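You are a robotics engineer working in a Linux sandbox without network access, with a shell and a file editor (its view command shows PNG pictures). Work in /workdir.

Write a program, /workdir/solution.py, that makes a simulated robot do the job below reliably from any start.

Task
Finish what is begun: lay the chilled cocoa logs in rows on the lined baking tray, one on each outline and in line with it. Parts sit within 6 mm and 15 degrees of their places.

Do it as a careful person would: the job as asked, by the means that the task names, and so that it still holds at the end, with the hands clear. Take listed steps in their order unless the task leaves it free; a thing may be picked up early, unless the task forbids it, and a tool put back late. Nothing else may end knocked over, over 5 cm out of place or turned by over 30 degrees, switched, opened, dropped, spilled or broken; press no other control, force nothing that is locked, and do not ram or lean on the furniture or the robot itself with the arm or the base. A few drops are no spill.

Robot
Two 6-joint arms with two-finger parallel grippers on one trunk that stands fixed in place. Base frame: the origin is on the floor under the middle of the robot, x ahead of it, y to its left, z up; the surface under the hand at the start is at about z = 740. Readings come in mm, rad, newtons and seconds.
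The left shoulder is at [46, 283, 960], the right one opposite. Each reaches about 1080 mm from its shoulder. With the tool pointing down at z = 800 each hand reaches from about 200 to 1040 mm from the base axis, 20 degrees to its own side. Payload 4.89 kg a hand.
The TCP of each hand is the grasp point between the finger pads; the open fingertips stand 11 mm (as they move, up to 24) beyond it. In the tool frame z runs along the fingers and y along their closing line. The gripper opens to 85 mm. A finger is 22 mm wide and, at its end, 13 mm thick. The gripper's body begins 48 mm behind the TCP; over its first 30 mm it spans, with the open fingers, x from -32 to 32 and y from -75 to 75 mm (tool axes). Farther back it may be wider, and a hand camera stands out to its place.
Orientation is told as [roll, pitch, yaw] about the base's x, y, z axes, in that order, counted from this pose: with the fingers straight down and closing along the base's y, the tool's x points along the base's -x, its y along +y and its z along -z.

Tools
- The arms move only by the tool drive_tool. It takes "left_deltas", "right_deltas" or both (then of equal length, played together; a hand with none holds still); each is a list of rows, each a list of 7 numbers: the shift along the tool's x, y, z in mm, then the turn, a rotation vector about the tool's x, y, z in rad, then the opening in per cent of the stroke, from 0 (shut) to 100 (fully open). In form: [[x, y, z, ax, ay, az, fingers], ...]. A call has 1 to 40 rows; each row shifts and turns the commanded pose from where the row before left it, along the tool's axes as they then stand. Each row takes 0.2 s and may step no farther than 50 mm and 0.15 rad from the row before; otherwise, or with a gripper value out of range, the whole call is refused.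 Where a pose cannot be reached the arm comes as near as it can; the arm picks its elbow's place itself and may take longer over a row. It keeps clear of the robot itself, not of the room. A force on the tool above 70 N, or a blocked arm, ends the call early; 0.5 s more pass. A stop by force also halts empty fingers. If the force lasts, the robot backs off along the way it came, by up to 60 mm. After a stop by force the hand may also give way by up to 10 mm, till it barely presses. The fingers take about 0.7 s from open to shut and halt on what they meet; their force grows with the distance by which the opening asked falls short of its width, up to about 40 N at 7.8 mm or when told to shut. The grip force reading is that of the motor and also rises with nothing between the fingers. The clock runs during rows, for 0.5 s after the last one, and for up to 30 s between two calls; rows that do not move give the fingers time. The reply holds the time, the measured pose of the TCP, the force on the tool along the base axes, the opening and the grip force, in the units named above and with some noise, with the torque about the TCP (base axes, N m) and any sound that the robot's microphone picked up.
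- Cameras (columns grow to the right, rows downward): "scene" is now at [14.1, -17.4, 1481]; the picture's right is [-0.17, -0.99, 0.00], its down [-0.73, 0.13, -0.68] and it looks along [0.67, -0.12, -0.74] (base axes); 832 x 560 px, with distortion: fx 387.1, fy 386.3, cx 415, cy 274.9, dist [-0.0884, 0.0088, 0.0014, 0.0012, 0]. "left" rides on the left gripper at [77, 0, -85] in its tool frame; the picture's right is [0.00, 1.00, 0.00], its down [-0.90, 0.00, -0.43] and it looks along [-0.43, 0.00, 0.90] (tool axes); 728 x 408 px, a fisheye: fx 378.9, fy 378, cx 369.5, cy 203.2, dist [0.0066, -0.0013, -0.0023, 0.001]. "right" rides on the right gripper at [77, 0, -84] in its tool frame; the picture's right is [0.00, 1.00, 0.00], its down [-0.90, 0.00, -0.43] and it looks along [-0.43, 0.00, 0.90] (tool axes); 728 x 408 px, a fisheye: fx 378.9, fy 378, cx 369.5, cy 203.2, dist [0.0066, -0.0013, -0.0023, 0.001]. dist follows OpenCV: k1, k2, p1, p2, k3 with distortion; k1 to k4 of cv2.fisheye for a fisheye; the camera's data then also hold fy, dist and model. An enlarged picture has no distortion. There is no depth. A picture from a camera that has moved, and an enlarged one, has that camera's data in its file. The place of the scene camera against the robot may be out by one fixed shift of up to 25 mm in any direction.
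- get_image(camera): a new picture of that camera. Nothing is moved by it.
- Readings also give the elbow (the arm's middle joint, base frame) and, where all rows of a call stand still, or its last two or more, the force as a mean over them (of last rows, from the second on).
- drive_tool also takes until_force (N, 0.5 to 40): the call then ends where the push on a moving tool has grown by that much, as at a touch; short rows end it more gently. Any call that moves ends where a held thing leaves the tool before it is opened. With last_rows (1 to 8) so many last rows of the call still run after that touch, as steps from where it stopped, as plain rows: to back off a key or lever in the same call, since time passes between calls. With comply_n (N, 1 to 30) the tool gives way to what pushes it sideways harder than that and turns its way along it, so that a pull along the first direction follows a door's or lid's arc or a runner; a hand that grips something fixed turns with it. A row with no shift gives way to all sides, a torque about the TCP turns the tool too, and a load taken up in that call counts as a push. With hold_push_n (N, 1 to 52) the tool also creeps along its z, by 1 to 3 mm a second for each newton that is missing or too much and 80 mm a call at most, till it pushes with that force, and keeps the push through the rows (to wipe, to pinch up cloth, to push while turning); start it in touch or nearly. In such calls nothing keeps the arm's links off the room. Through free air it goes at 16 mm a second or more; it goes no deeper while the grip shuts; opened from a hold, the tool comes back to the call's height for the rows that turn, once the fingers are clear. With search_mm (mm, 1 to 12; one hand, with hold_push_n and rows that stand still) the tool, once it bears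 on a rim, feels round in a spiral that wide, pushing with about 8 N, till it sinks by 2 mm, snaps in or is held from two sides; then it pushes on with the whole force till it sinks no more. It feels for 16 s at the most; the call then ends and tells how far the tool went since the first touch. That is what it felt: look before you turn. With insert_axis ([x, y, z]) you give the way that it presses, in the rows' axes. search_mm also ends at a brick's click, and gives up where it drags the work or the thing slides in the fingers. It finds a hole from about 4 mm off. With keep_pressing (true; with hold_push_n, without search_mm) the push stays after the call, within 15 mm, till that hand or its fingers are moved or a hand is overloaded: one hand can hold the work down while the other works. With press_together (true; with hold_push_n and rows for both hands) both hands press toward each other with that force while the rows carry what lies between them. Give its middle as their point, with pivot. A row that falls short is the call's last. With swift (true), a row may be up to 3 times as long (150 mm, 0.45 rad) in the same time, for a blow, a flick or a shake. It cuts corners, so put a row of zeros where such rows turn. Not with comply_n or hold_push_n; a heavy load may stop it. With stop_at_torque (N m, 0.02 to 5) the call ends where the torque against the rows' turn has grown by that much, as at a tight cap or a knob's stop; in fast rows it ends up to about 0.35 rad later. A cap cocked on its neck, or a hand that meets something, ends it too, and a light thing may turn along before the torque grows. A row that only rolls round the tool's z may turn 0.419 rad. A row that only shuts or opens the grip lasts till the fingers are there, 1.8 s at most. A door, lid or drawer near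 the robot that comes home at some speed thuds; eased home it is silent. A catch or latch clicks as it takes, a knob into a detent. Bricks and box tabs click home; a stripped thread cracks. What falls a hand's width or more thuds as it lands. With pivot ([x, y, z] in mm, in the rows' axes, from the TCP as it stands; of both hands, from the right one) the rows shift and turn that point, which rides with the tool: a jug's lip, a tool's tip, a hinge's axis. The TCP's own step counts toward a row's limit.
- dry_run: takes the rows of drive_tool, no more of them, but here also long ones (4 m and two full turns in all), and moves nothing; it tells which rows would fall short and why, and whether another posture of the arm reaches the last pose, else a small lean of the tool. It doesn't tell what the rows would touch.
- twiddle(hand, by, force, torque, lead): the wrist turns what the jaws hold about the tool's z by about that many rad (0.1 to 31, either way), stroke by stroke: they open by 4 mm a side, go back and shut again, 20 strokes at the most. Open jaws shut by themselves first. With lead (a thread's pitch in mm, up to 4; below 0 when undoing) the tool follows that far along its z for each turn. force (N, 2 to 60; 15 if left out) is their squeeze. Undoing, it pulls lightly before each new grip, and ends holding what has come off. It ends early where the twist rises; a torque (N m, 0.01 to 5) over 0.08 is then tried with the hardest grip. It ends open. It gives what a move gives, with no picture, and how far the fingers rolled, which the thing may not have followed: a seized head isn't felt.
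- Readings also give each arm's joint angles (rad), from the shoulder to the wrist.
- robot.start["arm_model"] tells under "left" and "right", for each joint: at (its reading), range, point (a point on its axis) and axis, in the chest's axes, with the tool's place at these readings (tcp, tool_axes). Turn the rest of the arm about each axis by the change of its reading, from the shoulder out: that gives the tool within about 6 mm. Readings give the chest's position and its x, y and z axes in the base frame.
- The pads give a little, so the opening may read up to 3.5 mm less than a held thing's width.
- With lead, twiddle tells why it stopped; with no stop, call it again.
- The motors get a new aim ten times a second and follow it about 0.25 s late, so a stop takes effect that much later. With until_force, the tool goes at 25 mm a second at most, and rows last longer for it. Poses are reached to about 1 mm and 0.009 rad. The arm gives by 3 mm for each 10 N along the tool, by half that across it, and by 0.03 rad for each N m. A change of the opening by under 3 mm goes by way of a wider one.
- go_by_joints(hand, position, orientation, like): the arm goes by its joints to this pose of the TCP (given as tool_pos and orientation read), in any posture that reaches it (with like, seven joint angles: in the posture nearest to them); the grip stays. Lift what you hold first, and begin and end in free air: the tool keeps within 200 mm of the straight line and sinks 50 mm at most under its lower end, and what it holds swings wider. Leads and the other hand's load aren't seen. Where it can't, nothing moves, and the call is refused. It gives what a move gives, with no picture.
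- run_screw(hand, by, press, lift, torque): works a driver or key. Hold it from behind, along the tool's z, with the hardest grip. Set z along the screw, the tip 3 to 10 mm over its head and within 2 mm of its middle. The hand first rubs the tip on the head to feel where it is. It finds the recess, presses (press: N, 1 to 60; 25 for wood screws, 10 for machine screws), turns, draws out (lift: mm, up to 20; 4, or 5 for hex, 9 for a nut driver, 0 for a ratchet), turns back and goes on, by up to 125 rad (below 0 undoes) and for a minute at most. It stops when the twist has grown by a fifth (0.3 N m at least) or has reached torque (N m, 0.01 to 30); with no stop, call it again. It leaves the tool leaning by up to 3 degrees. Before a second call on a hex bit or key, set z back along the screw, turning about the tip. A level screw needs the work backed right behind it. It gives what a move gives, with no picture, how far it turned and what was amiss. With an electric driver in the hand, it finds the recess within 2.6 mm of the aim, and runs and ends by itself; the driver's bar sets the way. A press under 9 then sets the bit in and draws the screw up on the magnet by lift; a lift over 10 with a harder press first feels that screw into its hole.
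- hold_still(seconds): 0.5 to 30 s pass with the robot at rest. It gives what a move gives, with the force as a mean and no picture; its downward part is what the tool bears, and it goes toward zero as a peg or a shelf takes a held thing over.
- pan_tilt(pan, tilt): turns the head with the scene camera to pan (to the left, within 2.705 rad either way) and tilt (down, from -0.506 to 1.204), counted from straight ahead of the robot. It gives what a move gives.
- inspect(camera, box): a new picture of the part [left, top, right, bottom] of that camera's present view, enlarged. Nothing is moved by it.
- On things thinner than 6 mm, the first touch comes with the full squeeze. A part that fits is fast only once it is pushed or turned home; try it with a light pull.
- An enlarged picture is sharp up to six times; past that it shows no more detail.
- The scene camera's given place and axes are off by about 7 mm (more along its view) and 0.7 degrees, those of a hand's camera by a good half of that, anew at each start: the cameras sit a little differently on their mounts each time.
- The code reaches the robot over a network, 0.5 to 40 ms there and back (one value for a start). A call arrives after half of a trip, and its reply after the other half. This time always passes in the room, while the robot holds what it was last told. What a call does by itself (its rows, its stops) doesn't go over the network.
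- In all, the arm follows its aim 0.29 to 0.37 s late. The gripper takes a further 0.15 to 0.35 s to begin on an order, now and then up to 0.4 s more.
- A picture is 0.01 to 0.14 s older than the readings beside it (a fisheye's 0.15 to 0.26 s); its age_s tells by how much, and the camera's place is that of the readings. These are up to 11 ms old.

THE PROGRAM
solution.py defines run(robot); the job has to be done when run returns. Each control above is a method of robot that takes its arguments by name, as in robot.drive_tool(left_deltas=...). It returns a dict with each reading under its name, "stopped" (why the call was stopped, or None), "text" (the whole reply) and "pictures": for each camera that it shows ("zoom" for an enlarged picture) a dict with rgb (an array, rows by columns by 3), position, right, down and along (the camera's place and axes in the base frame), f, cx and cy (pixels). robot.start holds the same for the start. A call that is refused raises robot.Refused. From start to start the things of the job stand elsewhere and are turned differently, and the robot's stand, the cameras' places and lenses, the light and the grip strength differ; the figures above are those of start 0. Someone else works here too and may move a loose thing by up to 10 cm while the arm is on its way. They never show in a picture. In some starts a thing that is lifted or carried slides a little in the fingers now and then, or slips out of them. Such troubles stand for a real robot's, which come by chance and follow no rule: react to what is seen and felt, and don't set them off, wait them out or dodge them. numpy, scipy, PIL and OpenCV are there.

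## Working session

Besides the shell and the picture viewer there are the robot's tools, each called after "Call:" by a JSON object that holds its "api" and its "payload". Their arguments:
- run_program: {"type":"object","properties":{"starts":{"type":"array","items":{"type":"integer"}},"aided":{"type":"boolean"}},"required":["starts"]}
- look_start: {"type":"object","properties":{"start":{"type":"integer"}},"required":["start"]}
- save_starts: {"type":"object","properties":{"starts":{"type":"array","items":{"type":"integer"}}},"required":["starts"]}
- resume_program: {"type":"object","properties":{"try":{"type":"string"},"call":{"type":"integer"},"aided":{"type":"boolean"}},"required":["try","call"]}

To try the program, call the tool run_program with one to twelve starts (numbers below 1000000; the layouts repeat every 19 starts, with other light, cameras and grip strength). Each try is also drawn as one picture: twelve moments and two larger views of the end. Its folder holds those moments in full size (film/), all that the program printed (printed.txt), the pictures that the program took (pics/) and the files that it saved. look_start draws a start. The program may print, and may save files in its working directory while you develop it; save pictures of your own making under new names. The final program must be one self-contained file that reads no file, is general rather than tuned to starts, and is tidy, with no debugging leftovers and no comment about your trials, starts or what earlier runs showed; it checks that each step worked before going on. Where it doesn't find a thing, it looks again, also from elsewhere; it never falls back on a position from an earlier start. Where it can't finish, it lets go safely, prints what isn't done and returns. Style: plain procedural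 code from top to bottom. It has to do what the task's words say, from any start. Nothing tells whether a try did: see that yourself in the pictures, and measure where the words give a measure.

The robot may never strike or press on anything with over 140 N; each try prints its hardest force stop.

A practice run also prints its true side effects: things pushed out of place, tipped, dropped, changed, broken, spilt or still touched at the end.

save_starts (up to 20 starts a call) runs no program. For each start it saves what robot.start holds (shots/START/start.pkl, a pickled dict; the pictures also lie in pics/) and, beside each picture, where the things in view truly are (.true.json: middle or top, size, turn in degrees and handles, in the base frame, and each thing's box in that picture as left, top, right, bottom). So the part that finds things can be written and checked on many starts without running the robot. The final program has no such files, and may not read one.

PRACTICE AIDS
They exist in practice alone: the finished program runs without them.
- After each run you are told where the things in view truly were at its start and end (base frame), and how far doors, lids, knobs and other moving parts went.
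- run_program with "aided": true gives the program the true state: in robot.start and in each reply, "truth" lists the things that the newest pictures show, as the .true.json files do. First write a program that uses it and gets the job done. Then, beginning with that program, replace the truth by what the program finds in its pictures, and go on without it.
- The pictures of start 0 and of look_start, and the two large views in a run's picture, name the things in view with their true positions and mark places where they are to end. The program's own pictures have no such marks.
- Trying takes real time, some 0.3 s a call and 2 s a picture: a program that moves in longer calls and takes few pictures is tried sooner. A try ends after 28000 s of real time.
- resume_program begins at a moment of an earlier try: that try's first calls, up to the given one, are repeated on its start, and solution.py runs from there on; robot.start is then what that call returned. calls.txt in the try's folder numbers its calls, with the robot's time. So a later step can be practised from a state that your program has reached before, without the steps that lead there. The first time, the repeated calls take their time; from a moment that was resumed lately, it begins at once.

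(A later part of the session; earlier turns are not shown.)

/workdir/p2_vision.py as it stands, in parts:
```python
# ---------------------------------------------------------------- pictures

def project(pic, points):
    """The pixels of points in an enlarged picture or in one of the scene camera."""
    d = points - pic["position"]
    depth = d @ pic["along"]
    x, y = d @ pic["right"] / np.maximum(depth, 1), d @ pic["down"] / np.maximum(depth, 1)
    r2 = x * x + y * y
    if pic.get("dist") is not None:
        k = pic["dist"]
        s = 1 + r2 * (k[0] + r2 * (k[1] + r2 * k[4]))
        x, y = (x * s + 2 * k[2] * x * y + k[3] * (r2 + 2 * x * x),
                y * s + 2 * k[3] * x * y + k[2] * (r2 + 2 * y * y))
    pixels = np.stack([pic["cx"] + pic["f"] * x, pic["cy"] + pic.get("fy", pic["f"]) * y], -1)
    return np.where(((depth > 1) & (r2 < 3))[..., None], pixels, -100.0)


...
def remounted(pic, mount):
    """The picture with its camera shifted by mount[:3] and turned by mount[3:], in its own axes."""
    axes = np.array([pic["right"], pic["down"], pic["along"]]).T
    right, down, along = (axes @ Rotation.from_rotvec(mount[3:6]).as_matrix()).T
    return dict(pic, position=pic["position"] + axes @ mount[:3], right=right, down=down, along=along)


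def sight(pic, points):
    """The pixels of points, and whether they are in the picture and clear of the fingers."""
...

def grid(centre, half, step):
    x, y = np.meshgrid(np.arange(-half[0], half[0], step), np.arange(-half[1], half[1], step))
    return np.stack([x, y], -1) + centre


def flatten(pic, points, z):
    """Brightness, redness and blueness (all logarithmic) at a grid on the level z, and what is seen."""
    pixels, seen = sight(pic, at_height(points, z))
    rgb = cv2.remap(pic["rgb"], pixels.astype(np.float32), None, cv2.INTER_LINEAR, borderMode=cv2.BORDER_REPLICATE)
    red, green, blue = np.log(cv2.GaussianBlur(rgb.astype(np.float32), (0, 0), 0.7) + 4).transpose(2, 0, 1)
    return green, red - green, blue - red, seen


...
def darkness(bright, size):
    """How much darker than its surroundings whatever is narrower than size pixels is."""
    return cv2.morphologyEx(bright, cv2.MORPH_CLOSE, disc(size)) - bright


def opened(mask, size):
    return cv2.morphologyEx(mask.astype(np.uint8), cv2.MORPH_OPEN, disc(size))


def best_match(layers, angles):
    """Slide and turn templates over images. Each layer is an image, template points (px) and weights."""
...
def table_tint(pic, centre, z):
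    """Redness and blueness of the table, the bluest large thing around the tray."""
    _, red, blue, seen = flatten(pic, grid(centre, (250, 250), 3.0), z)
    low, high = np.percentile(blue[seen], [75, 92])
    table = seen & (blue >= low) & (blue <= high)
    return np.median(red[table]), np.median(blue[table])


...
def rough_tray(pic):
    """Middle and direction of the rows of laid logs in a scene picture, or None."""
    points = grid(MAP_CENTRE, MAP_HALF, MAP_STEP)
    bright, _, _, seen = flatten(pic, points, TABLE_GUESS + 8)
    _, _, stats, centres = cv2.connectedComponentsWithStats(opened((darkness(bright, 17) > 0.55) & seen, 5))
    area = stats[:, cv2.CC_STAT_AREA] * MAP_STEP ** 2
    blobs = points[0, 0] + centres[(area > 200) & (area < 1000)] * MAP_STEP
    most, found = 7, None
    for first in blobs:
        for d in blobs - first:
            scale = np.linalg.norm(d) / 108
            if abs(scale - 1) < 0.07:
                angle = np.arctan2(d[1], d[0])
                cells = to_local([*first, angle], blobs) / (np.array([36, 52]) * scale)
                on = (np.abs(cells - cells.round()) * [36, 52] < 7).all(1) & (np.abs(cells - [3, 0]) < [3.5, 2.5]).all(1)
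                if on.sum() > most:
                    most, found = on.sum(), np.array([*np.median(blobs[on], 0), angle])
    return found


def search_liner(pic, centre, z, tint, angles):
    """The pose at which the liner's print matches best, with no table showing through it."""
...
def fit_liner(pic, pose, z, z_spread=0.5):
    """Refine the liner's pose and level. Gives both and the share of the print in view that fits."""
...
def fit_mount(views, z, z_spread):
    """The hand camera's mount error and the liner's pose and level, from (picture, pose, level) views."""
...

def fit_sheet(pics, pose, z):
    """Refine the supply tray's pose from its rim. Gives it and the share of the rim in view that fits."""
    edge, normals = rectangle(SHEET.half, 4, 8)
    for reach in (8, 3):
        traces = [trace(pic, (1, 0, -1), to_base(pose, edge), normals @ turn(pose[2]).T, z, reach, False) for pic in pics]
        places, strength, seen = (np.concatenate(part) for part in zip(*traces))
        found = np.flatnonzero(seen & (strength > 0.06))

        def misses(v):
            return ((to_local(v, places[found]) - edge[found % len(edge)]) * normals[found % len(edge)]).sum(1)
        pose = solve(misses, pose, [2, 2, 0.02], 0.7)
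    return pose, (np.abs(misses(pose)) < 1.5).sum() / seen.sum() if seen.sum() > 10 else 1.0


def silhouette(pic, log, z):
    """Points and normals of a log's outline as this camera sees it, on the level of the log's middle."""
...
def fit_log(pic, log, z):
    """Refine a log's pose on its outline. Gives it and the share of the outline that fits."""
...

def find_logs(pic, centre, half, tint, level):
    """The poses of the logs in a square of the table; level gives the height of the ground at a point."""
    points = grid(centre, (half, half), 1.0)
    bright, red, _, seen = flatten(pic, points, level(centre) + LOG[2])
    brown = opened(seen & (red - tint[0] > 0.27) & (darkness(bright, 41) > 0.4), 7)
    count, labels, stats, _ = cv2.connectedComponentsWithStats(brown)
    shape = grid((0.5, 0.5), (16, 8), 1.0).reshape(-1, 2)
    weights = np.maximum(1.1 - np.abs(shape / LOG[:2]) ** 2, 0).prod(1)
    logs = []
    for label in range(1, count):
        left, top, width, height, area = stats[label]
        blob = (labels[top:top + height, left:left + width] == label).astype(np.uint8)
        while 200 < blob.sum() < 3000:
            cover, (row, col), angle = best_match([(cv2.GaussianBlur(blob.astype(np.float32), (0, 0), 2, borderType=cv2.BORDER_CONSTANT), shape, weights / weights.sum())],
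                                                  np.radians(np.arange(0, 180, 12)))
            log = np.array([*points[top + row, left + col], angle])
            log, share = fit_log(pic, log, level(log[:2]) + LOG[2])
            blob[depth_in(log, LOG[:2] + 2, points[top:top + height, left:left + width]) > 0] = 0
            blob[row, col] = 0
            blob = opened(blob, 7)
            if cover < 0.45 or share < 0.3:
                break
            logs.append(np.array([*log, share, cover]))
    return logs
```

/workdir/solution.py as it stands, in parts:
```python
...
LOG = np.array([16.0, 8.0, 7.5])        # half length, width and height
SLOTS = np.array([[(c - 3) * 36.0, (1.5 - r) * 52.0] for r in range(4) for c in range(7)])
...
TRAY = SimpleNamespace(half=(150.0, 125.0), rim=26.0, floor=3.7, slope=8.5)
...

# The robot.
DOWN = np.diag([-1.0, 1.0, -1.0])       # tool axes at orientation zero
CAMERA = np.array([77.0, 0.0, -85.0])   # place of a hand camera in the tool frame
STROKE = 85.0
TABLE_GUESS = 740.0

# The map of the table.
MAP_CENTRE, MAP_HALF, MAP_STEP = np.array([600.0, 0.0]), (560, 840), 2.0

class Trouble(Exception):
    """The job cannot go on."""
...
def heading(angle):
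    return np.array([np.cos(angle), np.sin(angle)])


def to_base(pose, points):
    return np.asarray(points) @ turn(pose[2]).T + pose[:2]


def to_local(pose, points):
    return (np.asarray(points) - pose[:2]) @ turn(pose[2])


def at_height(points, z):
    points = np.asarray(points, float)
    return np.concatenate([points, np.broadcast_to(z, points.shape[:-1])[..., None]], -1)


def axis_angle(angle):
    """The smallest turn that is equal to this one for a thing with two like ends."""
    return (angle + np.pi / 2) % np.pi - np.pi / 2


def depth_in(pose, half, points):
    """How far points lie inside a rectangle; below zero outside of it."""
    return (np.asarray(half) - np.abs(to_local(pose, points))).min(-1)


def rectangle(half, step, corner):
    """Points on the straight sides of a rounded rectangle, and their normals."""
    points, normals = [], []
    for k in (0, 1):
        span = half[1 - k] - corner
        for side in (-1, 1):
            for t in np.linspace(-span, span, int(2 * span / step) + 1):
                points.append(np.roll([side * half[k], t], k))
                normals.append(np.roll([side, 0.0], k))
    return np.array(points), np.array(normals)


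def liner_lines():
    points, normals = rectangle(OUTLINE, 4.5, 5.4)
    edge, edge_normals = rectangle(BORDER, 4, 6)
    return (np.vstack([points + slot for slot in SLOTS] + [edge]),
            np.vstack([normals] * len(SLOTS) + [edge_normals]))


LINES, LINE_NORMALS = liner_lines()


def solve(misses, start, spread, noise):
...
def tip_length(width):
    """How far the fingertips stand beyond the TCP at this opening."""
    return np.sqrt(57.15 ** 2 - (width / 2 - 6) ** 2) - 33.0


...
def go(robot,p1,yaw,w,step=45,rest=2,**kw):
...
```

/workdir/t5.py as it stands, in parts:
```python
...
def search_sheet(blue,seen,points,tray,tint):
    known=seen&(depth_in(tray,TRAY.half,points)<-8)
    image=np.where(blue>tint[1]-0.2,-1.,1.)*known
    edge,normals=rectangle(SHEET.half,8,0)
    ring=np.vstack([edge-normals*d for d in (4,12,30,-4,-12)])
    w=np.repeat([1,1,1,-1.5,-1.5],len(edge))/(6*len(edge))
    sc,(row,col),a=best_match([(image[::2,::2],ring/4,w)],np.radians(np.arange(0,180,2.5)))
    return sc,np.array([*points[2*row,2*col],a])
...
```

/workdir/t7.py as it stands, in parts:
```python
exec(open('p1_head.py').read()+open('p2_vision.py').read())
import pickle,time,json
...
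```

```bash
cd /workdir
python3 - <<'EOF'
s=open('p1_head.py').read()
a=s.index('TRAY = '); b=s.index('# The robot.')
s=s[:a]+'''TRAY = SimpleNamespace(half=(150.0, 125.0), rim=26.0, wall=12.0)    # the baking tray
SHEET = SimpleNamespace(half=(145.0, 100.0), rim=12.0, wall=9.0)    # the flat tray beside it
FLOOR = 3.8                             # of either tray
SEATED = (3.5, np.radians(9))           # a log farther off its outline is laid again

'''+s[b:]
s=s.replace('''TABLE_GUESS = 740.0
''','''TABLE_GUESS = 740.0
CARRY, HOVER, SURVEY = 72.0, 110.0, 360.0   # heights of the TCP
HIGHEST_GRIP = 9.4                      # fingertips above a log's foot at which it can still be lifted
''')
open('p1_head.py','w').write(s)

s=open('p2_vision.py').read()
s=s.replace('''def fit_sheet(pics, pose, z):''','''def search_sheet(table, known):
    """The supply tray on the map: a rectangle that is not table, with table all round it. None if none."""
    edge, normals = rectangle(SHEET.half, 8, 0)
    bands = np.vstack([edge - normals * d for d in (4, 12, 30, -4, -12)])
    weights = np.repeat([1, 1, 1, -1.5, -1.5], len(edge)) / (6 * len(edge))
    image = (np.where(table, -1.0, 1.0) * known)[::2, ::2]
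    score, (row, col), angle = best_match([(image, bands / (2 * MAP_STEP), weights)], np.radians(np.arange(0, 180, 2.5)))
    return np.array([*MAP[2 * row, 2 * col], angle]) if score > 0.65 else None


def fit_sheet(pics, pose, z):''')
s=s.replace('''    points = grid(MAP_CENTRE, MAP_HALF, MAP_STEP)
    bright, _, _, seen = flatten(pic, points, TABLE_GUESS + 8)''','''    bright, _, _, seen = flatten(pic, MAP, TABLE_GUESS + LOG[2])''').replace('blobs = points[0, 0] + centres','blobs = MAP[0, 0] + centres')
a=s.index('def grid('); b=s.index('def flatten(')
g=s[a:b]; s=s[:a]+s[b:]
a=s.index('def find_logs(')
s=s[:a]+'''def find_logs(pic, centre, half, tint, level):
    """The poses of the logs in a square of the table; level gives the height of the ground at a point."""
    points = grid(centre, (half, half), 1.0)
    bright, red, _, seen = flatten(pic, points, level(centre) + LOG[2])
    brown = opened(seen & (red - tint[0] > 0.27) & (darkness(bright, 41) > 0.4), 7)
    count, labels, stats, _ = cv2.connectedComponentsWithStats(brown)
    shape = grid((0.5, 0.5), LOG[:2], 1.0).reshape(-1, 2)
    weights = (1.1 - (shape / LOG[:2]) ** 2).prod(1)
    logs = []
    for label in range(1, count):
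        left, top, width, height, _ = stats[label]
        window = np.s_[top:top + height, left:left + width]
        blob = (labels[window] == label).astype(np.uint8)
        while 200 < blob.sum() < 3000:      # logs that touch share a blob
            soft = cv2.GaussianBlur(blob.astype(np.float32), (0, 0), 2, borderType=cv2.BORDER_CONSTANT)
            cover, at, angle = best_match([(soft, shape, weights / weights.sum())], np.radians(np.arange(0, 180, 12)))
            place = points[window][at]
            fits = [fit_log(pic, np.array([*place, angle + extra]), level(place) + LOG[2]) for extra in (0, -0.35, 0.35)]
            log, share = max(fits, key=lambda fit: fit[1])
            if cover < 0.45 or share < 0.45 or np.linalg.norm(log[:2] - place) > 7:
                break
            logs.append(log)
            blob = opened(blob & (depth_in(log, LOG[:2] + 2, points[window]) < 0), 7)
    return logs


'''
open('p2_vision.py','w').write(s)
s=open('p1_head.py').read()
s=s.replace('def rectangle(',g+'def rectangle(').replace('LINES, LINE_NORMALS = liner_lines()\n','LINES, LINE_NORMALS = liner_lines()\nMAP = grid(MAP_CENTRE, MAP_HALF, MAP_STEP)\n')
open('p1_head.py','w').write(s)
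EOF
cat > p3_motion.py <<'EOF'
# ---------------------------------------------------------------- moving an arm
# The tool always points down. Its yaw is the direction in which the hand camera looks ahead.

def tool_axes(yaw):
    return Rotation.from_euler("z", yaw).as_matrix() @ DOWN


def measured(arm):
    reading = arm.reading
    return (np.array(reading[arm.hand + "_tool_pos"], float),
            Rotation.from_euler("xyz", reading[arm.hand + "_orientation"]).as_matrix() @ DOWN)


def opening(arm):
    return arm.reading[arm.hand + "_gripper_width"]


def new_arm(robot, hand):
    """An arm with its commanded pose (place, axes, yaw) and commanded opening."""
    arm = SimpleNamespace(robot=robot, hand=hand, reading=robot.start, holding=False, side=1 if hand == "left" else -1)
    arm.place, arm.axes = measured(arm)
    arm.yaw, arm.width = robot.start[hand + "_orientation"][2], min(opening(arm), STROKE)
    arm.base = (np.array(robot.start["arm_model"][hand]["point"][0]) + robot.start["chest position"])[:2]
    return arm


def middle_yaw(arm, point):
    """The yaw at which the last wrist joint is in the middle of its range."""
    d = np.asarray(point)[:2] - arm.base
    return np.arctan2(d[1], d[0]) + arm.side * np.arcsin(min(135 / np.linalg.norm(d), 1))


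def yaws_along(arm, point, angle):
    """The yaws in line with an angle that the wrist allows at this point, the nearest first."""
    middle = middle_yaw(arm, point)
    yaws = middle + axis_angle(angle - middle) + np.array([-np.pi, 0, np.pi])
    return sorted(yaws[np.abs(yaws - middle) < 2.8], key=lambda yaw: abs(yaw - arm.yaw))


def plan_rows(arm, goals, step):
    """Rows through the goals (place, yaw), and the commanded pose after each of them."""
    place, axes, yaw = arm.place, arm.axes, arm.yaw
    rows, poses = [], []
    for goal, goal_yaw in goals:
        start, start_yaw = place, yaw
        lean = Rotation.from_matrix(tool_axes(yaw).T @ axes).as_rotvec()
        count = int(max(np.linalg.norm(goal - start) / step, (abs(goal_yaw - yaw) + np.linalg.norm(lean)) / 0.145)) + 1
        for part in np.arange(1, count + 1) / count:
            yaw = start_yaw + part * (goal_yaw - start_yaw)
            next_place = start + part * (goal - start)
            next_axes = tool_axes(yaw) @ Rotation.from_rotvec((1 - part) * lean).as_matrix()
            rows.append([*(axes.T @ (next_place - place)).tolist(),
                         *Rotation.from_matrix(axes.T @ next_axes).as_rotvec().tolist(), float(100 * arm.width / STROKE)])
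            place, axes = next_place, next_axes
            poses.append((place, axes, yaw))
    return rows, poses


def reachable(arm, place, yaw):
    rows, _ = plan_rows(arm, [(np.array([*place[:2], arm.place[2]]), yaw), (place, yaw)], 150)
    return len(rows) > 40 or "would fall short" not in arm.robot.dry_run(**{arm.hand + "_deltas": rows})["text"]


def drive(arm, goals, step=45.0, rest=0, **guard):
    """Drive through the goals and rest for some rows. Tells whether the move ran to its end."""
    rows, poses = plan_rows(arm, [(np.array(place, float), yaw) for place, yaw in goals], step)
    rows += [[0.0] * 6 + [float(100 * arm.width / STROKE)]] * rest
    poses += [poses[-1] if poses else (arm.place, arm.axes, arm.yaw)] * rest
    for first in range(0, len(rows), 40):
        arm.reading = arm.robot.drive_tool(**{arm.hand + "_deltas": rows[first:first + 40]}, **guard)
        start = arm.place
        arm.place, arm.axes, arm.yaw = poses[:first + 40][-1]
        place, axes = measured(arm)
        stop = arm.reading["stopped"]
        if stop and "on the row's line" in stop and guard:
            line = (arm.place - start) / np.linalg.norm(arm.place - start)
            arm.place = start + line * (line @ (place - start))
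        elif stop or np.linalg.norm(place - arm.place) > 10:
            middle = middle_yaw(arm, place)
            arm.place, arm.axes = place, axes
            arm.yaw = middle + (arm.reading[arm.hand + "_orientation"][2] - middle + np.pi) % (2 * np.pi) - np.pi
        else:
            continue
        return False
    return True


def set_fingers(arm, width):
    if abs(width - arm.width) >= 3:     # a smaller change would go by way of a wider opening
        arm.width = width
        drive(arm, [], rest=1)


def settle_on(arm, place):
    """Take out what a move has missed this place by."""
    for _ in range(2):
        miss = place - measured(arm)[0]
        if not 0.7 < np.linalg.norm(miss) < 10:
            return
        drive(arm, [(arm.place + miss, arm.yaw)])


def lower(arm, z):
    """Go straight down to z, gently. Tells whether something was touched on the way."""
    way = max(measured(arm)[0][2] - z, 0.1)
    return not drive(arm, [(arm.place - [0, 0, way], arm.yaw)], step=2.5, until_force=3.0)


def rise(arm, z, rest=0):
    """Go straight up to z, slowly at first."""
    way = z - arm.place[2]
    if way > 1:
        stages = [part for part in (4, 14) if part < way] + [way]
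        drive(arm, [(arm.place + [0, 0, part], arm.yaw) for part in stages], step=25, rest=rest)


def has_log(arm):
    """Whether something keeps the fingers from reaching their commanded opening."""
    return opening(arm) > max(arm.width + 1.5, 11.5) and arm.reading[arm.hand + "_finger_force"] > 3


def squeeze(arm, width):
    """Shut on a log of about this width with a moderate force. Tells whether it is held."""
    target = width - 5
    while target > 7:
        set_fingers(arm, target)
        if has_log(arm) and opening(arm) > target + 2.4:
            break
        target = min(opening(arm) - 5, target - 3.1)
    arm.holding = has_log(arm)
    return arm.holding


def let_go(arm):
    set_fingers(arm, opening(arm) + 6.5)
    arm.holding = False


def park(arm):
    """Draw the hand up and back to its own side."""
    high = max(arm.place[2], TABLE_GUESS + SURVEY)
    drive(arm, [([*arm.place[:2], high], arm.yaw), ([330, arm.side * 500, high], 0.0)])


EOF
cat > p4_main.py <<'EOF'
# ---------------------------------------------------------------- what is known of the table

def level(job, point):
    """The height of the ground that a log at this point lies on."""
    in_sheet = job.sheet is not None and depth_in(job.sheet, SHEET.half, point) > 0
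    return job.table + FLOOR * bool(in_sheet or depth_in(job.tray, TRAY.half, point) > 0)


def on_map(layer, points):
    cells = np.round((points - MAP[0, 0]) / MAP_STEP).astype(int)
    return layer[np.clip(cells[..., 1], 0, len(MAP) - 1), np.clip(cells[..., 0], 0, len(MAP[0]) - 1)]


def heights(job, points, margin, logs):
    """The top of whatever stands within the margin of each point."""
    top = on_map(job.tall, points)
    for pose, kind in ((job.tray, TRAY), (job.sheet, SHEET)):
        if pose is not None:
            depth = depth_in(pose, kind.half, points)
            wall = FLOOR + (kind.rim - FLOOR) * np.clip((kind.wall + margin - depth) / (kind.wall - 5), 0, 1)
            top = np.maximum(top, np.where(depth > -margin, wall, 0))
    top = top + job.table
    for log in logs:
        x, y = np.moveaxis(np.abs(to_local(log.pose, points)), -1, 0)
        near = np.hypot(np.maximum(x - 10, 0), np.maximum(y - 2, 0)) < 6 + margin
        top = np.where(near, np.maximum(top, level(job, log.pose[:2]) + 2 * LOG[2]), top)
    return top


def hand_points(inner, outer):
    """The hand's underside as [ahead, sideways, above the fingertips], the fingers sweeping between two openings."""
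    half = [[x, y, 0] for x in (-11, -4, 4, 11) for y in np.linspace(inner / 2, outer / 2 + 13, 5)]
    half += [[x, outer / 2 + y, z] for x in (-13, 0, 13) for y, z in ((18, 18), (35, 34))]
    half += [[-15, 75, 50], [15, 75, 50], [-40, 30, 70], [40, 30, 70], [-100, 22, 85], [-60, 22, 85], [62, 25, 100]]
    return np.vstack([half, np.array(half) * [1, -1, 1]])


def lowest_tips(job, poses, hand, margin, logs):
    """For each flat pose of the hand, how low its fingertips may go."""
    c, s = np.cos(poses[:, 2:]), np.sin(poses[:, 2:])
    points = np.stack([poses[:, :1] + c * hand[:, 0] - s * hand[:, 1], poses[:, 1:2] + s * hand[:, 0] + c * hand[:, 1]], -1)
    near = [log for log in logs if np.linalg.norm(poses[:, :2] - log.pose[:2], axis=1).min() < 70]
    return (heights(job, points, margin, near) - hand[:, 2]).max(1)


def slot_pose(job, slot):
    return np.array([*to_base(job.tray, SLOTS[slot]), job.tray[2] + np.pi / 2])


def seat(job, log):
    """The outline on which this log lies well, or None."""
    off = np.linalg.norm(SLOTS - to_local(job.tray, log.pose[:2]), axis=1)
    askew = abs(axis_angle(log.pose[2] - job.tray[2] - np.pi / 2))
    return int(off.argmin()) if off.min() < SEATED[0] and askew < SEATED[1] else None


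def open_slots(job):
    """The outlines still to be filled, row by row as the instruction card has them."""
    filled = {seat(job, log) for log in job.logs}
    return [slot for slot in range(len(SLOTS)) if slot not in filled]


def loose_logs(job):
    return [log for log in job.logs if seat(job, log) is None]


def travel(job, point, height, yaw, rest=0):
    """Bring the TCP to this height over a point, passing over everything. Tells whether it got there."""
    arm = job.arm
    path = np.linspace([*arm.place[:2], arm.yaw], [*point, yaw], 60)
    clear = lowest_tips(job, path, hand_points(0, max(arm.width, opening(arm))), 10, []).max() + 42
    z = job.table + height
    high = max(clear, z, arm.place[2])
    stops = [([*arm.place[:2], high], arm.yaw)] if high > arm.place[2] + 2 else []
    stops += [([*point, high], yaw)] if high > z + 2 else []
    return drive(arm, stops + [([*point, z], yaw)], step=35.0 if arm.holding else 45.0, rest=rest)


# ---------------------------------------------------------------- looking

def take_picture(job):
    """A sharp picture of the middle of the hand camera's view; the arm has to be at rest."""
    arm = job.arm
    rows, cols = arm.robot.start["pictures"][arm.hand]["rgb"].shape[:2]
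    box = [(cols - rows) // 2, 0, (cols + rows) // 2, rows]
    pic = arm.robot.inspect(camera=arm.hand, box=box)["pictures"]["zoom"]
    return remounted(dict(pic, tool=(*measured(arm), opening(arm), arm.holding)), job.mount)


def view(job, point, height, yaw):
    """A picture from this height, with the point in its middle between the top edge and the fingers."""
    if not job.arm.holding:
        job.arm.width = STROKE
    travel(job, point + heading(yaw) * (CAMERA[0] - 0.27 * (height - CAMERA[2])), height, yaw, rest=2)
    return take_picture(job)


def square_yaw(job, point):
    """The yaw along one of the tray's sides that is easiest for the wrist."""
    middle = middle_yaw(job.arm, point)
    return middle + axis_angle(2 * (job.tray[2] - middle)) / 2


def note_table(job, pic):
    """Add a picture to the map of the table: its colour, how far inside its edge, and what stands on it."""
    bright, _, blue, seen = flatten(pic, MAP, job.table)
    slant = np.linalg.norm(MAP - pic["position"][:2], axis=-1) / (pic["position"][2] - job.table)
    fresh = seen & (slant < np.where(job.known, 0.8, 1.5))
    job.blue[fresh] = (np.abs(blue - job.tint[1]) < 0.17)[fresh]
    job.known |= fresh
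    _, labels, stats, _ = cv2.connectedComponentsWithStats(opened(job.blue, 3))
    area = stats[:, cv2.CC_STAT_AREA] * (np.arange(len(stats)) > 0)
    if area.max() == 0:
        raise Trouble("the table top was not recognised")
    job.top = (area >= 0.25 * area.max())[labels]
    hull = cv2.fillConvexPoly(np.zeros(job.top.shape, np.uint8), cv2.convexHull(cv2.findNonZero(job.top.astype(np.uint8))), 1)
    job.inside = (cv2.distanceTransform(hull, cv2.DIST_L2, 3) - cv2.distanceTransform(1 - hull, cv2.DIST_L2, 3)) * MAP_STEP


def note_tall_things(job):
    """Whatever else is large and on the table, like the instruction card, counts as a steep hill."""
    other = job.known & ~job.top & (job.inside > 0) & (depth_in(job.tray, TRAY.half, MAP) < -10)
    if job.sheet is not None:
        other &= depth_in(job.sheet, SHEET.half, MAP) < -10
    depth = cv2.distanceTransform(opened(other, 25) | (job.inside <= 0) | ~job.known, cv2.DIST_L2, 3) * MAP_STEP
    job.tall = np.minimum(2.5 * depth, 300) * opened(other, 25)


def note_logs(job, pic):
    """Bring the list of logs up to date with a picture."""
    eye = pic["position"]
    above = eye[2] - job.table

    def slant(pose):
        z = level(job, pose[:2]) + LOG[2]
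        points, normals = silhouette(pic, pose, z)
        whole = sight(pic, at_height(points + 2 * normals, z))[1].all()
        return np.linalg.norm(pose[:2] - eye[:2]) / above if whole else np.inf

    centre = eye[:2] + heading(job.arm.yaw) * 0.3 * above
    found = [SimpleNamespace(pose=pose, close=above < 260 and slant(pose) < 0.6)
             for pose in find_logs(pic, centre, 0.85 * above, job.tint, lambda point: level(job, point))
             if slant(pose) < 0.95 and on_map(job.inside, pose[:2]) > -15 and on_map(job.tall, pose[:2]) < 30]
    kept = []
    for old in job.logs:
        gaps = [np.linalg.norm(new.pose[:2] - old.pose[:2]) for new in found]
        if gaps and min(gaps) < 13:
            k = int(np.argmin(gaps))
            if old.close and not found[k].close and gaps[k] < 4:
                found[k] = old
        elif slant(old.pose) > 0.7:
            kept.append(old)
    job.logs = kept + found


def search_tray(job, pic, centre):
    """Find the liner anywhere near this point in a picture. Gives its pose and level, or None."""
    z = job.table + FLOOR
    for angles in (job.tray[2] + np.radians(np.arange(-12, 13, 1.5)), job.tray[2] + np.radians(np.arange(-90, 90, 1.5))):
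        pose, found_z, share = fit_liner(pic, search_liner(pic, centre, z, job.tint, angles), z, job.z_spread)
        if share > 0.45:
            return pose, found_z
    return None


def follow_tray(job, pic):
    """Measure the tray again in a picture taken over it, and look for it from higher up if it has been moved."""
    pose, _, share = fit_liner(pic, job.tray, job.table + FLOOR)
    if share > 0.35 and np.linalg.norm(pose[:2] - job.tray[:2]) < 5:
        job.tray = pose
        return True
    for height, extra in ((0.7 * SURVEY, 0), (SURVEY, np.pi / 2), (SURVEY, -np.pi / 2)):
        pic = view(job, job.tray[:2], height, square_yaw(job, job.tray[:2]) + extra)
        found = search_tray(job, pic, job.tray[:2])
        if found:
            for log in job.logs:
                if depth_in(job.tray, TRAY.half, log.pose[:2]) > 0:
                    log.pose = np.array([*to_base(found[0], to_local(job.tray, log.pose[:2])), log.pose[2] + found[0][2] - job.tray[2]])
            job.tray = found[0]
            note_table(job, pic)
            note_tall_things(job)
            note_logs(job, pic)
            return False
    raise Trouble("the baking tray is not where it was")


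def look_here(job):
    """Take a picture from where the hand is. Tells whether both trays still stand where they stood."""
    pic = take_picture(job)
    here = job.arm.place[:2]
    if depth_in(job.tray, TRAY.half, here) > 0:
        if not follow_tray(job, pic):
            return False
    elif job.sheet is not None and depth_in(job.sheet, SHEET.half, here) > -50 and not job.arm.holding:
        pose, share = fit_sheet([pic], job.sheet, job.table + SHEET.rim - 1.5)
        if share < 0.3:
            survey(job)
            return False
        job.sheet = pose
    note_logs(job, pic)
    return True


def survey(job, extra_yaw=0.0):
    """Look over the table, from the tray outward, until a log is known for every open outline."""
    job.logs = [log for log in job.logs if seat(job, log) is not None]
    job.sheet = None
    pic = view(job, job.tray[:2], SURVEY, square_yaw(job, job.tray[:2]) + extra_yaw)
    follow_tray(job, pic)
    spacing = (280, 220) if extra_yaw == 0 else (170, 170)
    tiles = sorted(grid((0, 0), np.multiply(spacing, 1) * 0 + 4, 1).reshape(-1, 2) * spacing, key=lambda t: np.hypot(t[0], 1.5 * t[1]))
    tiles, pics = list(to_base(job.tray, tiles[1:])), []
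    while True:
        pics.append(pic)
        note_table(job, pic)
        if job.sheet is None:
            job.sheet = search_sheet(job.top, job.known & (depth_in(job.tray, TRAY.half, MAP) < -8))
        if job.sheet is not None:
            pose, share = fit_sheet(pics, job.sheet, job.table + SHEET.rim - 1.5)
            job.sheet = pose if share > 0.5 else None
        note_tall_things(job)
        note_logs(job, pic)
        ahead = [k for k, tile in enumerate(tiles) if on_map(job.inside, tile) > 70 and np.linalg.norm(tile - job.arm.base) < 950]
        if not ahead or (len(job.logs) >= len(SLOTS) and (job.sheet is not None or not open_slots(job))):
            return
        tile = tiles.pop(ahead[0])
        pic = view(job, tile, SURVEY, square_yaw(job, tile) + extra_yaw)


# ---------------------------------------------------------------- getting ready

def find_tray_from_head(robot):
    """The rough pose of the baking tray, from the scene camera."""
    tray = rough_tray(robot.start["pictures"]["scene"])
    for pan, tilt in ((0.0, 0.9), (-0.5, 0.9), (0.5, 0.9)):
        if tray is not None:
            return tray
        robot.pan_tilt(pan=pan, tilt=tilt)
        tray = rough_tray(robot.get_image(camera="scene")["pictures"]["scene"])
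    if tray is None:
        raise Trouble("the baking tray was not found")
    return tray


def calibration_views(job):
    """Three pictures of the liner, with the hand turned differently in each. None if one doesn't show it."""
    yaw = square_yaw(job, job.tray[:2])
    views = []
    for height, extra, shift in ((0.9 * SURVEY, 0, 0), (210, -np.pi / 2, -40), (210, np.pi / 2, -40)):
        pic = view(job, job.tray[:2] + heading(yaw + extra) * shift, height, yaw + extra)
        if views:
            pose, z, share = fit_liner(pic, *views[0][1:], job.z_spread)
            found = (pose, z) if share > 0.55 else search_tray(job, pic, job.tray[:2])
        else:
            job.tint = table_tint(pic, job.tray[:2], job.table)
            found = search_tray(job, pic, job.tray[:2])
        if found is None:
            return None
        views.append((pic, *found))
        if len(views) == 1:
            job.tray = found[0]
    return views


def feel_liner(job):
    """The true level of the liner, by touching it with the fingertips on a free outline."""
    arm = job.arm
    spots = to_base(job.tray, SLOTS[[8, 9, 10, 11, 12, 15, 16, 17, 18, 19, 22, 23, 24, 25, 26]])
    room = [min([np.linalg.norm(log.pose[:2] - spot) for log in job.logs], default=99) for spot in spots]
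    if max(room) < 34:
        return None
    spot = spots[int(np.argmax(room))]
    arm.width = 2 * LOG[1]
    travel(job, spot, CARRY, yaws_along(arm, spot, job.tray[2] + np.pi / 2)[0])
    touched = lower(arm, job.table + FLOOR + tip_length(arm.width) - 15)
    z = measured(arm)[0][2] - tip_length(arm.width)
    rise(arm, job.table + CARRY)
    return z if touched else None


def calibrate(job):
    """Measure how the hand camera really sits, where the tray is and how high the table is."""
    for _ in range(3):
        views = calibration_views(job)
        if views:
            mount, tray, z, error = fit_mount(views, job.table + FLOOR, 5)
            if error < 0.3 and np.linalg.norm(mount[:3]) < 18:
                break
        else:
            park(job.arm)
            job.tray = find_tray_from_head(job.arm.robot, again=True)
    else:
        raise Trouble("the outlines on the liner could not be measured")
    job.tray, job.table = tray, z - FLOOR
    overview = remounted(views[0][0], mount)
    note_table(job, overview)
    note_logs(job, overview)
    felt = feel_liner(job)
    job.mount, job.tray, z, _ = fit_mount(views, *((z, 5) if felt is None else (felt, 0.01)))
    job.table, job.z_spread = z - FLOOR, 0.5
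    laid = [slot for slot in range(len(SLOTS)) if slot not in open_slots(job)]
    if laid and np.mean(laid) > len(SLOTS) / 2:     # count the rows from the end that was begun
        job.tray[2] += np.pi


# ---------------------------------------------------------------- picking up and laying down

def plan_grip(job, log):
    """The best way to grip a log from above, or None.

    A firm grip lies low across the log. Any other one only serves to bring the log into the open.
    """
    ground = level(job, log.pose[:2])
    others = [other for other in job.logs if other is not log]
    troubles = [yaw for point, yaw in job.troubles if np.linalg.norm(point - log.pose[:2]) < 15]
    best = None
    for skew in np.radians(np.arange(-80, 91, 10)):
        across = abs(skew) < np.radians(25)
        width = 2 * np.linalg.norm(LOG[:2] * [np.sin(skew), np.cos(skew)], 1.5)
        limit = 8 if abs(skew) < np.radians(35) else min(9.5 - 8 * np.cos(skew), 6)
        choices = [(yaw, shift) for yaw in yaws_along(job.arm, log.pose[:2], log.pose[2] + skew)
                   for shift in range(-8, 9, 2) if abs(shift) <= limit]
        poses = np.array([[*(log.pose[:2] + heading(yaw) * shift), yaw] for yaw, shift in choices])
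        for play, margin, tightness in ((5, 4, 0), (4, 2.5, 1), (3, 1.5, 2.5), (2.2, 0.7, 6)):
            tips = lowest_tips(job, poses, hand_points(width, width + 2 * play), margin, others) - ground
            for (yaw, shift), pose, tip in zip(choices, poses, tips):
                tip = max(tip + 0.8, 2.0)
                firm = across and tip < 5
                cost = (tightness + (shift / 7) ** 2 + 3 * np.sin(2 * skew) ** 2 + 0.1 * abs(yaw - job.arm.yaw)
                        + (0 if firm else 4) + (tip > 5) + sum(8 for tried in troubles if abs(yaw - tried) < 0.4))
                if tip <= HIGHEST_GRIP and (best is None or cost < best.cost):
                    best = SimpleNamespace(cost=cost, point=pose[:2], yaw=yaw, shift=shift, width=width, play=play,
                                           tip=tip, ground=ground, firm=firm)
    return best


def reachable_grip(job, log):
    for _ in range(12):
        grip = plan_grip(job, log)
        if grip is None or reachable(job.arm, at_height(grip.point, grip.ground + grip.tip + tip_length(grip.width)), grip.yaw):
            return grip
        job.troubles.append((log.pose[:2], grip.yaw))
    return None


def choose_log(job, slot):
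    """Logs astray on the baking tray go first, then those that are easy to grip and near."""
    def rank(log):
        distance = np.linalg.norm(log.pose[:2] - slot_pose(job, slot)[:2])
        failures = sum(np.linalg.norm(point - log.pose[:2]) < 15 for point in job.failures)
        return 1000 * failures + distance + 700 * (depth_in(job.tray, TRAY.half, log.pose[:2]) < 0)
    logs = [log for log in loose_logs(job) if rank(log) < 5000]
    return min(logs, key=rank, default=None)


def pick_up(job, log):
    """Look at a log from close by, grip it and lift it. Gives the grip, or None."""
    arm = job.arm
    grip = reachable_grip(job, log)
    yaw = grip.yaw if grip else yaws_along(arm, log.pose[:2], log.pose[2])[0]
    arm.width = 60.0
    travel(job, log.pose[:2] + heading(yaw) * 10, HOVER, yaw, rest=2)
    if not look_here(job):
        return None
    near = [new for new in loose_logs(job) if new is not log and np.linalg.norm(new.pose[:2] - log.pose[:2]) < 20]
    if not near:
        job.failures.append(log.pose[:2])
        return None
    log = min(near, key=lambda new: np.linalg.norm(new.pose[:2] - log.pose[:2]))
    grip = reachable_grip(job, log)
    if grip is None:
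        job.failures.append(log.pose[:2])
        return None

    arm.width = grip.width + 2 * grip.play
    foot = grip.ground + tip_length(min(grip.width, 2 * LOG[1]))    # the TCP's height with the tips on the ground
    travel(job, grip.point, CARRY, grip.yaw)
    drive(arm, [([*grip.point, foot + 29], grip.yaw)], step=15)
    settle_on(arm, at_height(grip.point, foot + 29))
    touched = lower(arm, foot + grip.tip)
    tip = measured(arm)[0][2] - foot
    if tip < HIGHEST_GRIP + 1:
        grip.tip = max(grip.tip, tip + 0.7) if touched else grip.tip
        grip.firm &= grip.tip < 5.5
        settle_on(arm, at_height(grip.point, foot + grip.tip))
        grip.tip = measured(arm)[0][2] - foot
        if squeeze(arm, grip.width):
            rise(arm, job.table + CARRY)
            arm.holding = has_log(arm)
        else:
            set_fingers(arm, grip.width + 2 * grip.play)
    if arm.holding:
        job.logs = [other for other in job.logs if other is not log]
        grip.firm &= abs(opening(arm) - 2 * LOG[1]) < 1.8
        return grip
    job.failures.append(log.pose[:2])
    job.troubles += [(log.pose[:2], grip.yaw + extra) for extra in (-np.pi, 0, np.pi)]
    look_from_above(job)
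    return None


def look_from_above(job):
    """Lift the empty hand and see what lies under it."""
    rise(job.arm, job.table + HOVER, rest=2)
    look_here(job)


def free_spot(job):
    """The nearest place on the supply tray or the table with room all round it."""
    points = grid(job.arm.place[:2], (300, 300), 10.0).reshape(-1, 2)
    room = np.minimum(on_map(job.inside, points) - 15, -depth_in(job.tray, TRAY.half, points))
    if job.sheet is not None:
        depth = depth_in(job.sheet, SHEET.half, points)
        room = np.minimum(room, np.maximum(-depth, depth - SHEET.wall))
    for log in job.logs:
        room = np.minimum(room, np.linalg.norm(points - log.pose[:2], axis=1) - LOG[0])
    for angle in np.arange(0, 2 * np.pi, np.pi / 4):
        room[on_map(job.tall, points + 80 * heading(angle)) > 0] = 0
    room[~on_map(job.known, points)] = 0
    return points[np.argmax(20 * np.minimum(room, 42) - np.linalg.norm(points - job.arm.place[:2], axis=1))]


def set_down(job, grip, point, yaw):
    """Lower the held log until it touches, and let go. Tells whether the hand is empty afterwards."""
    arm = job.arm
    point = point + heading(yaw) * grip.shift
    z = level(job, point) + tip_length(2 * LOG[1]) + grip.tip
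    if travel(job, point, CARRY, yaw) and drive(arm, [([*point, z + 22], yaw)], step=15):
        settle_on(arm, at_height(point, z + 22))
        lower(arm, z - 6)
        place = measured(arm)[0]
        if has_log(arm) and place[2] < z + 10:
            settle_on(arm, at_height(point, place[2]))
            let_go(arm)
            return True
    if not has_log(arm):
        arm.holding = False
        return True
    rise(arm, job.table + CARRY)
    return False


def put_aside(job, grip):
    """Lay the held log in the open, where it can be gripped anew."""
    arm = job.arm
    for _ in range(3):
        spot = free_spot(job)
        middle = middle_yaw(arm, spot)
        if set_down(job, grip, spot, np.clip(arm.yaw, middle - 2.7, middle + 2.7)):
            return
        job.logs.append(SimpleNamespace(pose=np.array([*spot, 0.0]), close=False))
    raise Trouble("there was no free place to put a log down")


def lay_on_outline(job, grip, slot):
    """Carry the held log over its outline, check the tray, and lay it down. Tells whether the hand is empty."""
    arm = job.arm
    for _ in range(3):
        target = slot_pose(job, slot)
        z = job.table + FLOOR + tip_length(2 * LOG[1]) + grip.tip
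        yaws = yaws_along(arm, target[:2], target[2])
        yaw = next((yaw for yaw in yaws if reachable(arm, at_height(target[:2], z), yaw)), None)
        if yaw is None:
            return False
        arrived = travel(job, target[:2] + heading(yaw) * grip.shift, CARRY, yaw, rest=2)
        steady = arrived and has_log(arm) and look_here(job)
        if not has_log(arm):
            arm.holding = False
            return True
        if steady:
            target = slot_pose(job, slot)
            if any(np.linalg.norm(log.pose[:2] - target[:2]) < 27 for log in job.logs):
                return False
            return set_down(job, grip, target[:2], yaw + axis_angle(target[2] - yaw))
    return False


# ---------------------------------------------------------------- the job

def fill_tray(job):
    survey(job)
    searches = 0
    for _ in range(70):
        slots = open_slots(job)
        if not slots:
            pic = view(job, job.tray[:2], 0.7 * SURVEY, square_yaw(job, job.tray[:2]))
            if follow_tray(job, pic):
                note_logs(job, pic)
                if not open_slots(job):
                    return
            continue
        log = choose_log(job, slots[0])
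        if log is None:
            if searches == 3:
                raise Trouble("no more logs were found that could be picked up")
            survey(job, (0.0, np.pi / 2, -np.pi / 2)[searches])
            searches += 1
            continue
        grip = pick_up(job, log)
        if grip is None:
            continue
        if not (grip.firm and lay_on_outline(job, grip, slots[0])):
            put_aside(job, grip)
        look_from_above(job)
        if len(open_slots(job)) < len(slots):
            searches = 0
    raise Trouble("too many attempts went wrong")


def withdraw(job):
    """Leave the hand empty and well above the table."""
    arm = job.arm
    if arm.holding and has_log(arm):
        lower(arm, job.table + tip_length(opening(arm)) - 2)
        let_go(arm)
    rise(arm, job.table + SURVEY)


def run(robot):
    job = None
    try:
        tray = find_tray_from_head(robot)
        hand, idle = ("left", "right") if tray[1] > 300 else ("right", "left")
        park(new_arm(robot, idle))
        blank = np.zeros(MAP.shape[:2], bool)
        job = SimpleNamespace(arm=new_arm(robot, hand), mount=np.zeros(6), tint=None, table=TABLE_GUESS, z_spread=10.0,
                              tray=tray, sheet=None, logs=[], troubles=[], failures=[],
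                              known=blank.copy(), blue=blank.copy(), top=blank, inside=blank * 0.0, tall=blank * 0.0)
        calibrate(job)
        fill_tray(job)
        print("Done: every outline has its log.")
    except (Trouble, robot.Refused) as reason:
        print(f"Not done: {reason}.")
        if job is not None:
            print("Outlines without a log (row, place):", [(slot // 7 + 1, slot % 7 + 1) for slot in open_slots(job)])
    if job is not None:
        withdraw(job)
EOF
python3 - <<'EOF'
s=open('p4_main.py').read()
a=s.index('def find_tray_from_head'); b=s.index('def calibration_views')
s=s[:a]+'''def find_tray_from_head(robot, pic=None):
    """The rough pose of the baking tray, from this scene picture or from new ones."""
    tray = None if pic is None else rough_tray(pic)
    for pan in (0.0, -0.5, 0.5):
        if tray is None:
            robot.pan_tilt(pan=pan, tilt=0.9)
            tray = rough_tray(robot.get_image(camera="scene")["pictures"]["scene"])
    if tray is None:
        raise Trouble("the baking tray was not found")
    return tray


'''+s[b:]
s=s.replace(', again=True)',')').replace('tray = find_tray_from_head(robot)\n','tray = find_tray_from_head(robot, robot.start["pictures"]["scene"])\n')
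s=s.replace("grid((0, 0), np.multiply(spacing, 1) * 0 + 4, 1)","grid((0, 0), (5, 5), 1)")
open('p4_main.py','w').write(s)
EOF
cat > dev.py <<'EOF'


# ---- development tracing (not in the final file)
import pickle as _pk, time as _time, functools as _ft, traceback as _tb
np.set_printoptions(precision=1, suppress=True, linewidth=200)
_F = {}
def _log(*a):
    print(*a, file=_F['f'], flush=True)
def _wrap(name, after):
    fn = globals()[name]
    def w(*a, **k):
        r = fn(*a, **k)
        after(r, *a, **k)
        return r
    globals()[name] = w
def _t(arm): return f"[{arm.reading['t']:.0f}s]"
def _pic(r, job):
    _F['job'] = job; _F['n'] = _F.get('n', 0) + 1
    _F.setdefault('pics', []).append({k: v for k, v in r.items() if k != 'rgb'})
_wrap('take_picture', _pic)
def _drive(r, arm, goals, **k):
    st = arm.reading['stopped']
    if not r and not (k.get('until_force') and st and "row's line" in st):
        _log(_t(arm), '  !! drive short', st, 'goal', np.array(goals[-1][0]) if goals else None, 'at', measured(arm)[0], 'w', opening(arm))
_wrap('drive', _drive)
_wrap('calibrate', lambda r, job: _log(_t(job.arm), 'calibrated', job.mount[:3], np.degrees(job.mount[3:]).round(2).tolist(), job.tray[:2], np.degrees(job.tray[2]).round(2), 'table', round(job.table, 2)))
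_wrap('survey', lambda r, job, *a: _log(_t(job.arm), 'survey pic', _F['n'], 'logs', len(job.logs), 'open', len(open_slots(job)), 'sheet', None if job.sheet is None else to_local(job.tray, job.sheet[:2]), [tuple(to_local(job.tray, l.pose[:2]).round().astype(int).tolist()) for l in loose_logs(job)]))
def _g(g): return None if g is None else f"cost {g.cost:.1f} shift {g.shift} w {g.width:.0f} play {g.play} tip {g.tip:.1f} firm {g.firm} yaw {g.yaw:.2f}"
_wrap('pick_up', lambda r, job, log: _log(_t(job.arm), 'pick', to_local(job.tray, log.pose[:2]), 'pic', _F['n'], _g(r), 'held', opening(job.arm), job.arm.reading[job.arm.hand + '_finger_force']))
_wrap('lower', lambda r, arm, z: r and not arm.holding and _log(_t(arm), '  touch (empty) above goal by', round(measured(arm)[0][2] - z, 1)))
_wrap('reachable', lambda r, arm, p, yaw: r or _log('  unreachable', p, round(yaw, 2)))
_wrap('put_aside', lambda r, job, g: _log(_t(job.arm), '  put aside at', to_local(job.tray, job.arm.place[:2])))
_wrap('follow_tray', lambda r, job, pic: r or _log(_t(job.arm), '  !! tray relocated', job.tray))
def _fl(r, pic, pose, z, *a):
    if r[2] < 0.5: _log('  low liner share', round(r[2], 2), 'pic', _F['n'])
_wrap('fit_liner', _fl)
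def _fs(r, pics, pose, z):
    if r[1] < 0.55 or np.linalg.norm(r[0][:2] - pose[:2]) > 2.5: _log('  sheet share', round(r[1], 2), 'moved', r[0][:2] - pose[:2], 'pic', _F['n'])
_wrap('fit_sheet', _fs)
def _off(job, l):
    p = to_local(job.tray, l.pose[:2]); k = np.linalg.norm(SLOTS - p, axis=1).argmin()
    return int(k), p - SLOTS[k], np.degrees(axis_angle(l.pose[2] - job.tray[2] - np.pi / 2))
def _above(r, job):
    l = min(job.logs, key=lambda l: np.linalg.norm(l.pose[:2] - job.arm.place[:2])); k, e, a = _off(job, l)
    _log(_t(job.arm), f'    -> slot {k} off {e} {a:.1f}deg' if np.abs(e).max() < 30 else '    -> seen', 'pic', _F['n'], 'logs', len(job.logs), 'open', len(open_slots(job)))
_wrap('look_from_above', _above)
_run = run
def run(robot):
    _F.clear(); _F['f'] = open('log.txt', 'w'); t0 = _time.time()
    try:
        _run(robot)
    except Exception:
        _log(_tb.format_exc()); raise
    finally:
        job = _F.get('job')
        if job:
            o = [_off(job, l) for l in job.logs]
            _log('END', _t(job.arm), 'open', open_slots(job), 'logs', len(job.logs), 'worst', round(max(np.linalg.norm(e) for _, e, _ in o), 1), round(max(abs(a) for *_, a in o), 1), 'real', round(_time.time() - t0), 'pics', _F['n'])
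            st = {k: v for k, v in vars(job).items() if k != 'arm'}
            for k in ('tall', 'inside'): st[k] = st[k].astype(np.float16)
            _pk.dump((st, _F['pics']), open('state.pkl', 'wb'))
EOF
cat > build.sh <<'EOF'
cd /workdir; cat p1_head.py p2_vision.py p3_motion.py p4_main.py > solution.py
for f in "$@"; do cat $f.py >> solution.py; done
python3 -c "import ast;ast.parse(open('solution.py').read())"; wc -l solution.py
EOF
sh build.sh dev
```

```text
1121 solution.py
```

Call:
{"api": "run_program", "payload": {"starts": [14]}}

```text
start 14: the program ran to its end; ended at 603 s after 442 calls; force stops 0; side effects: none; picture: runs/007_start14/film.png
truly, at the start (base frame, mm): chilled cocoa log middle [458.0, 194.0, 751.0], turned -45.0 degrees; chilled cocoa log middle [484.0, 168.0, 751.0], turned -45.0 degrees; chilled cocoa log middle [509.0, 143.0, 751.0], turned -45.0 degrees; chilled cocoa log middle [535.0, 117.0, 751.0], turned -45.0 degrees; chilled cocoa log middle [560.0, 92.0, 751.0], turned -45.0 degrees; chilled cocoa log middle [585.0, 66.0, 751.0], turned -45.0 degrees; chilled cocoa log middle [611.0, 41.0, 751.0], turned -45.0 degrees; chilled cocoa log middle [421.0, 157.0, 751.0], turned -45.0 degrees; chilled cocoa log middle [447.0, 132.0, 751.0], turned -45.0 degrees; chilled cocoa log middle [472.0, 106.0, 751.0], turned -45.0 degrees; chilled cocoa log middle [498.0, 81.0, 751.0], turned -45.0 degrees; chilled cocoa log middle [523.0, 55.0, 751.0], turned -45.0 degrees; chilled cocoa log middle [549.0, 30.0, 751.0], turned -45.0 degrees; chilled cocoa log middle [574.0, 4.0, 751.0], turned -45.0 degrees; chilled cocoa log middle [385.0, 120.0, 751.0], turned -45.0 degrees; chilled cocoa log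 middle [410.0, 95.0, 751.0], turned -45.0 degrees
truly, at the end (base frame, mm): chilled cocoa log middle [458.0, 194.0, 751.0], turned -45.0 degrees; chilled cocoa log middle [484.0, 168.0, 751.0], turned -45.0 degrees; chilled cocoa log middle [509.0, 143.0, 751.0], turned -45.0 degrees; chilled cocoa log middle [535.0, 117.0, 751.0], turned -45.0 degrees; chilled cocoa log middle [560.0, 92.0, 751.0], turned -45.0 degrees; chilled cocoa log middle [586.0, 66.0, 751.0], turned -45.0 degrees; chilled cocoa log middle [611.0, 41.0, 751.0], turned -45.0 degrees; chilled cocoa log middle [421.0, 157.0, 751.0], turned -45.0 degrees; chilled cocoa log middle [447.0, 132.0, 751.0], turned -45.0 degrees; chilled cocoa log middle [472.0, 106.0, 751.0], turned -45.0 degrees; chilled cocoa log middle [498.0, 81.0, 751.0], turned -45.0 degrees; chilled cocoa log middle [523.0, 55.0, 751.0], turned -45.0 degrees; chilled cocoa log middle [549.0, 30.0, 751.0], turned -45.0 degrees; chilled cocoa log middle [574.0, 4.0, 751.0], turned -45.0 degrees; chilled cocoa log middle [385.0, 120.0, 751.0], turned -45.0 degrees; chilled cocoa log middle [410.0, 95.0, 751.0], turned -45.0 degrees
Done: every outline has its log.
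```

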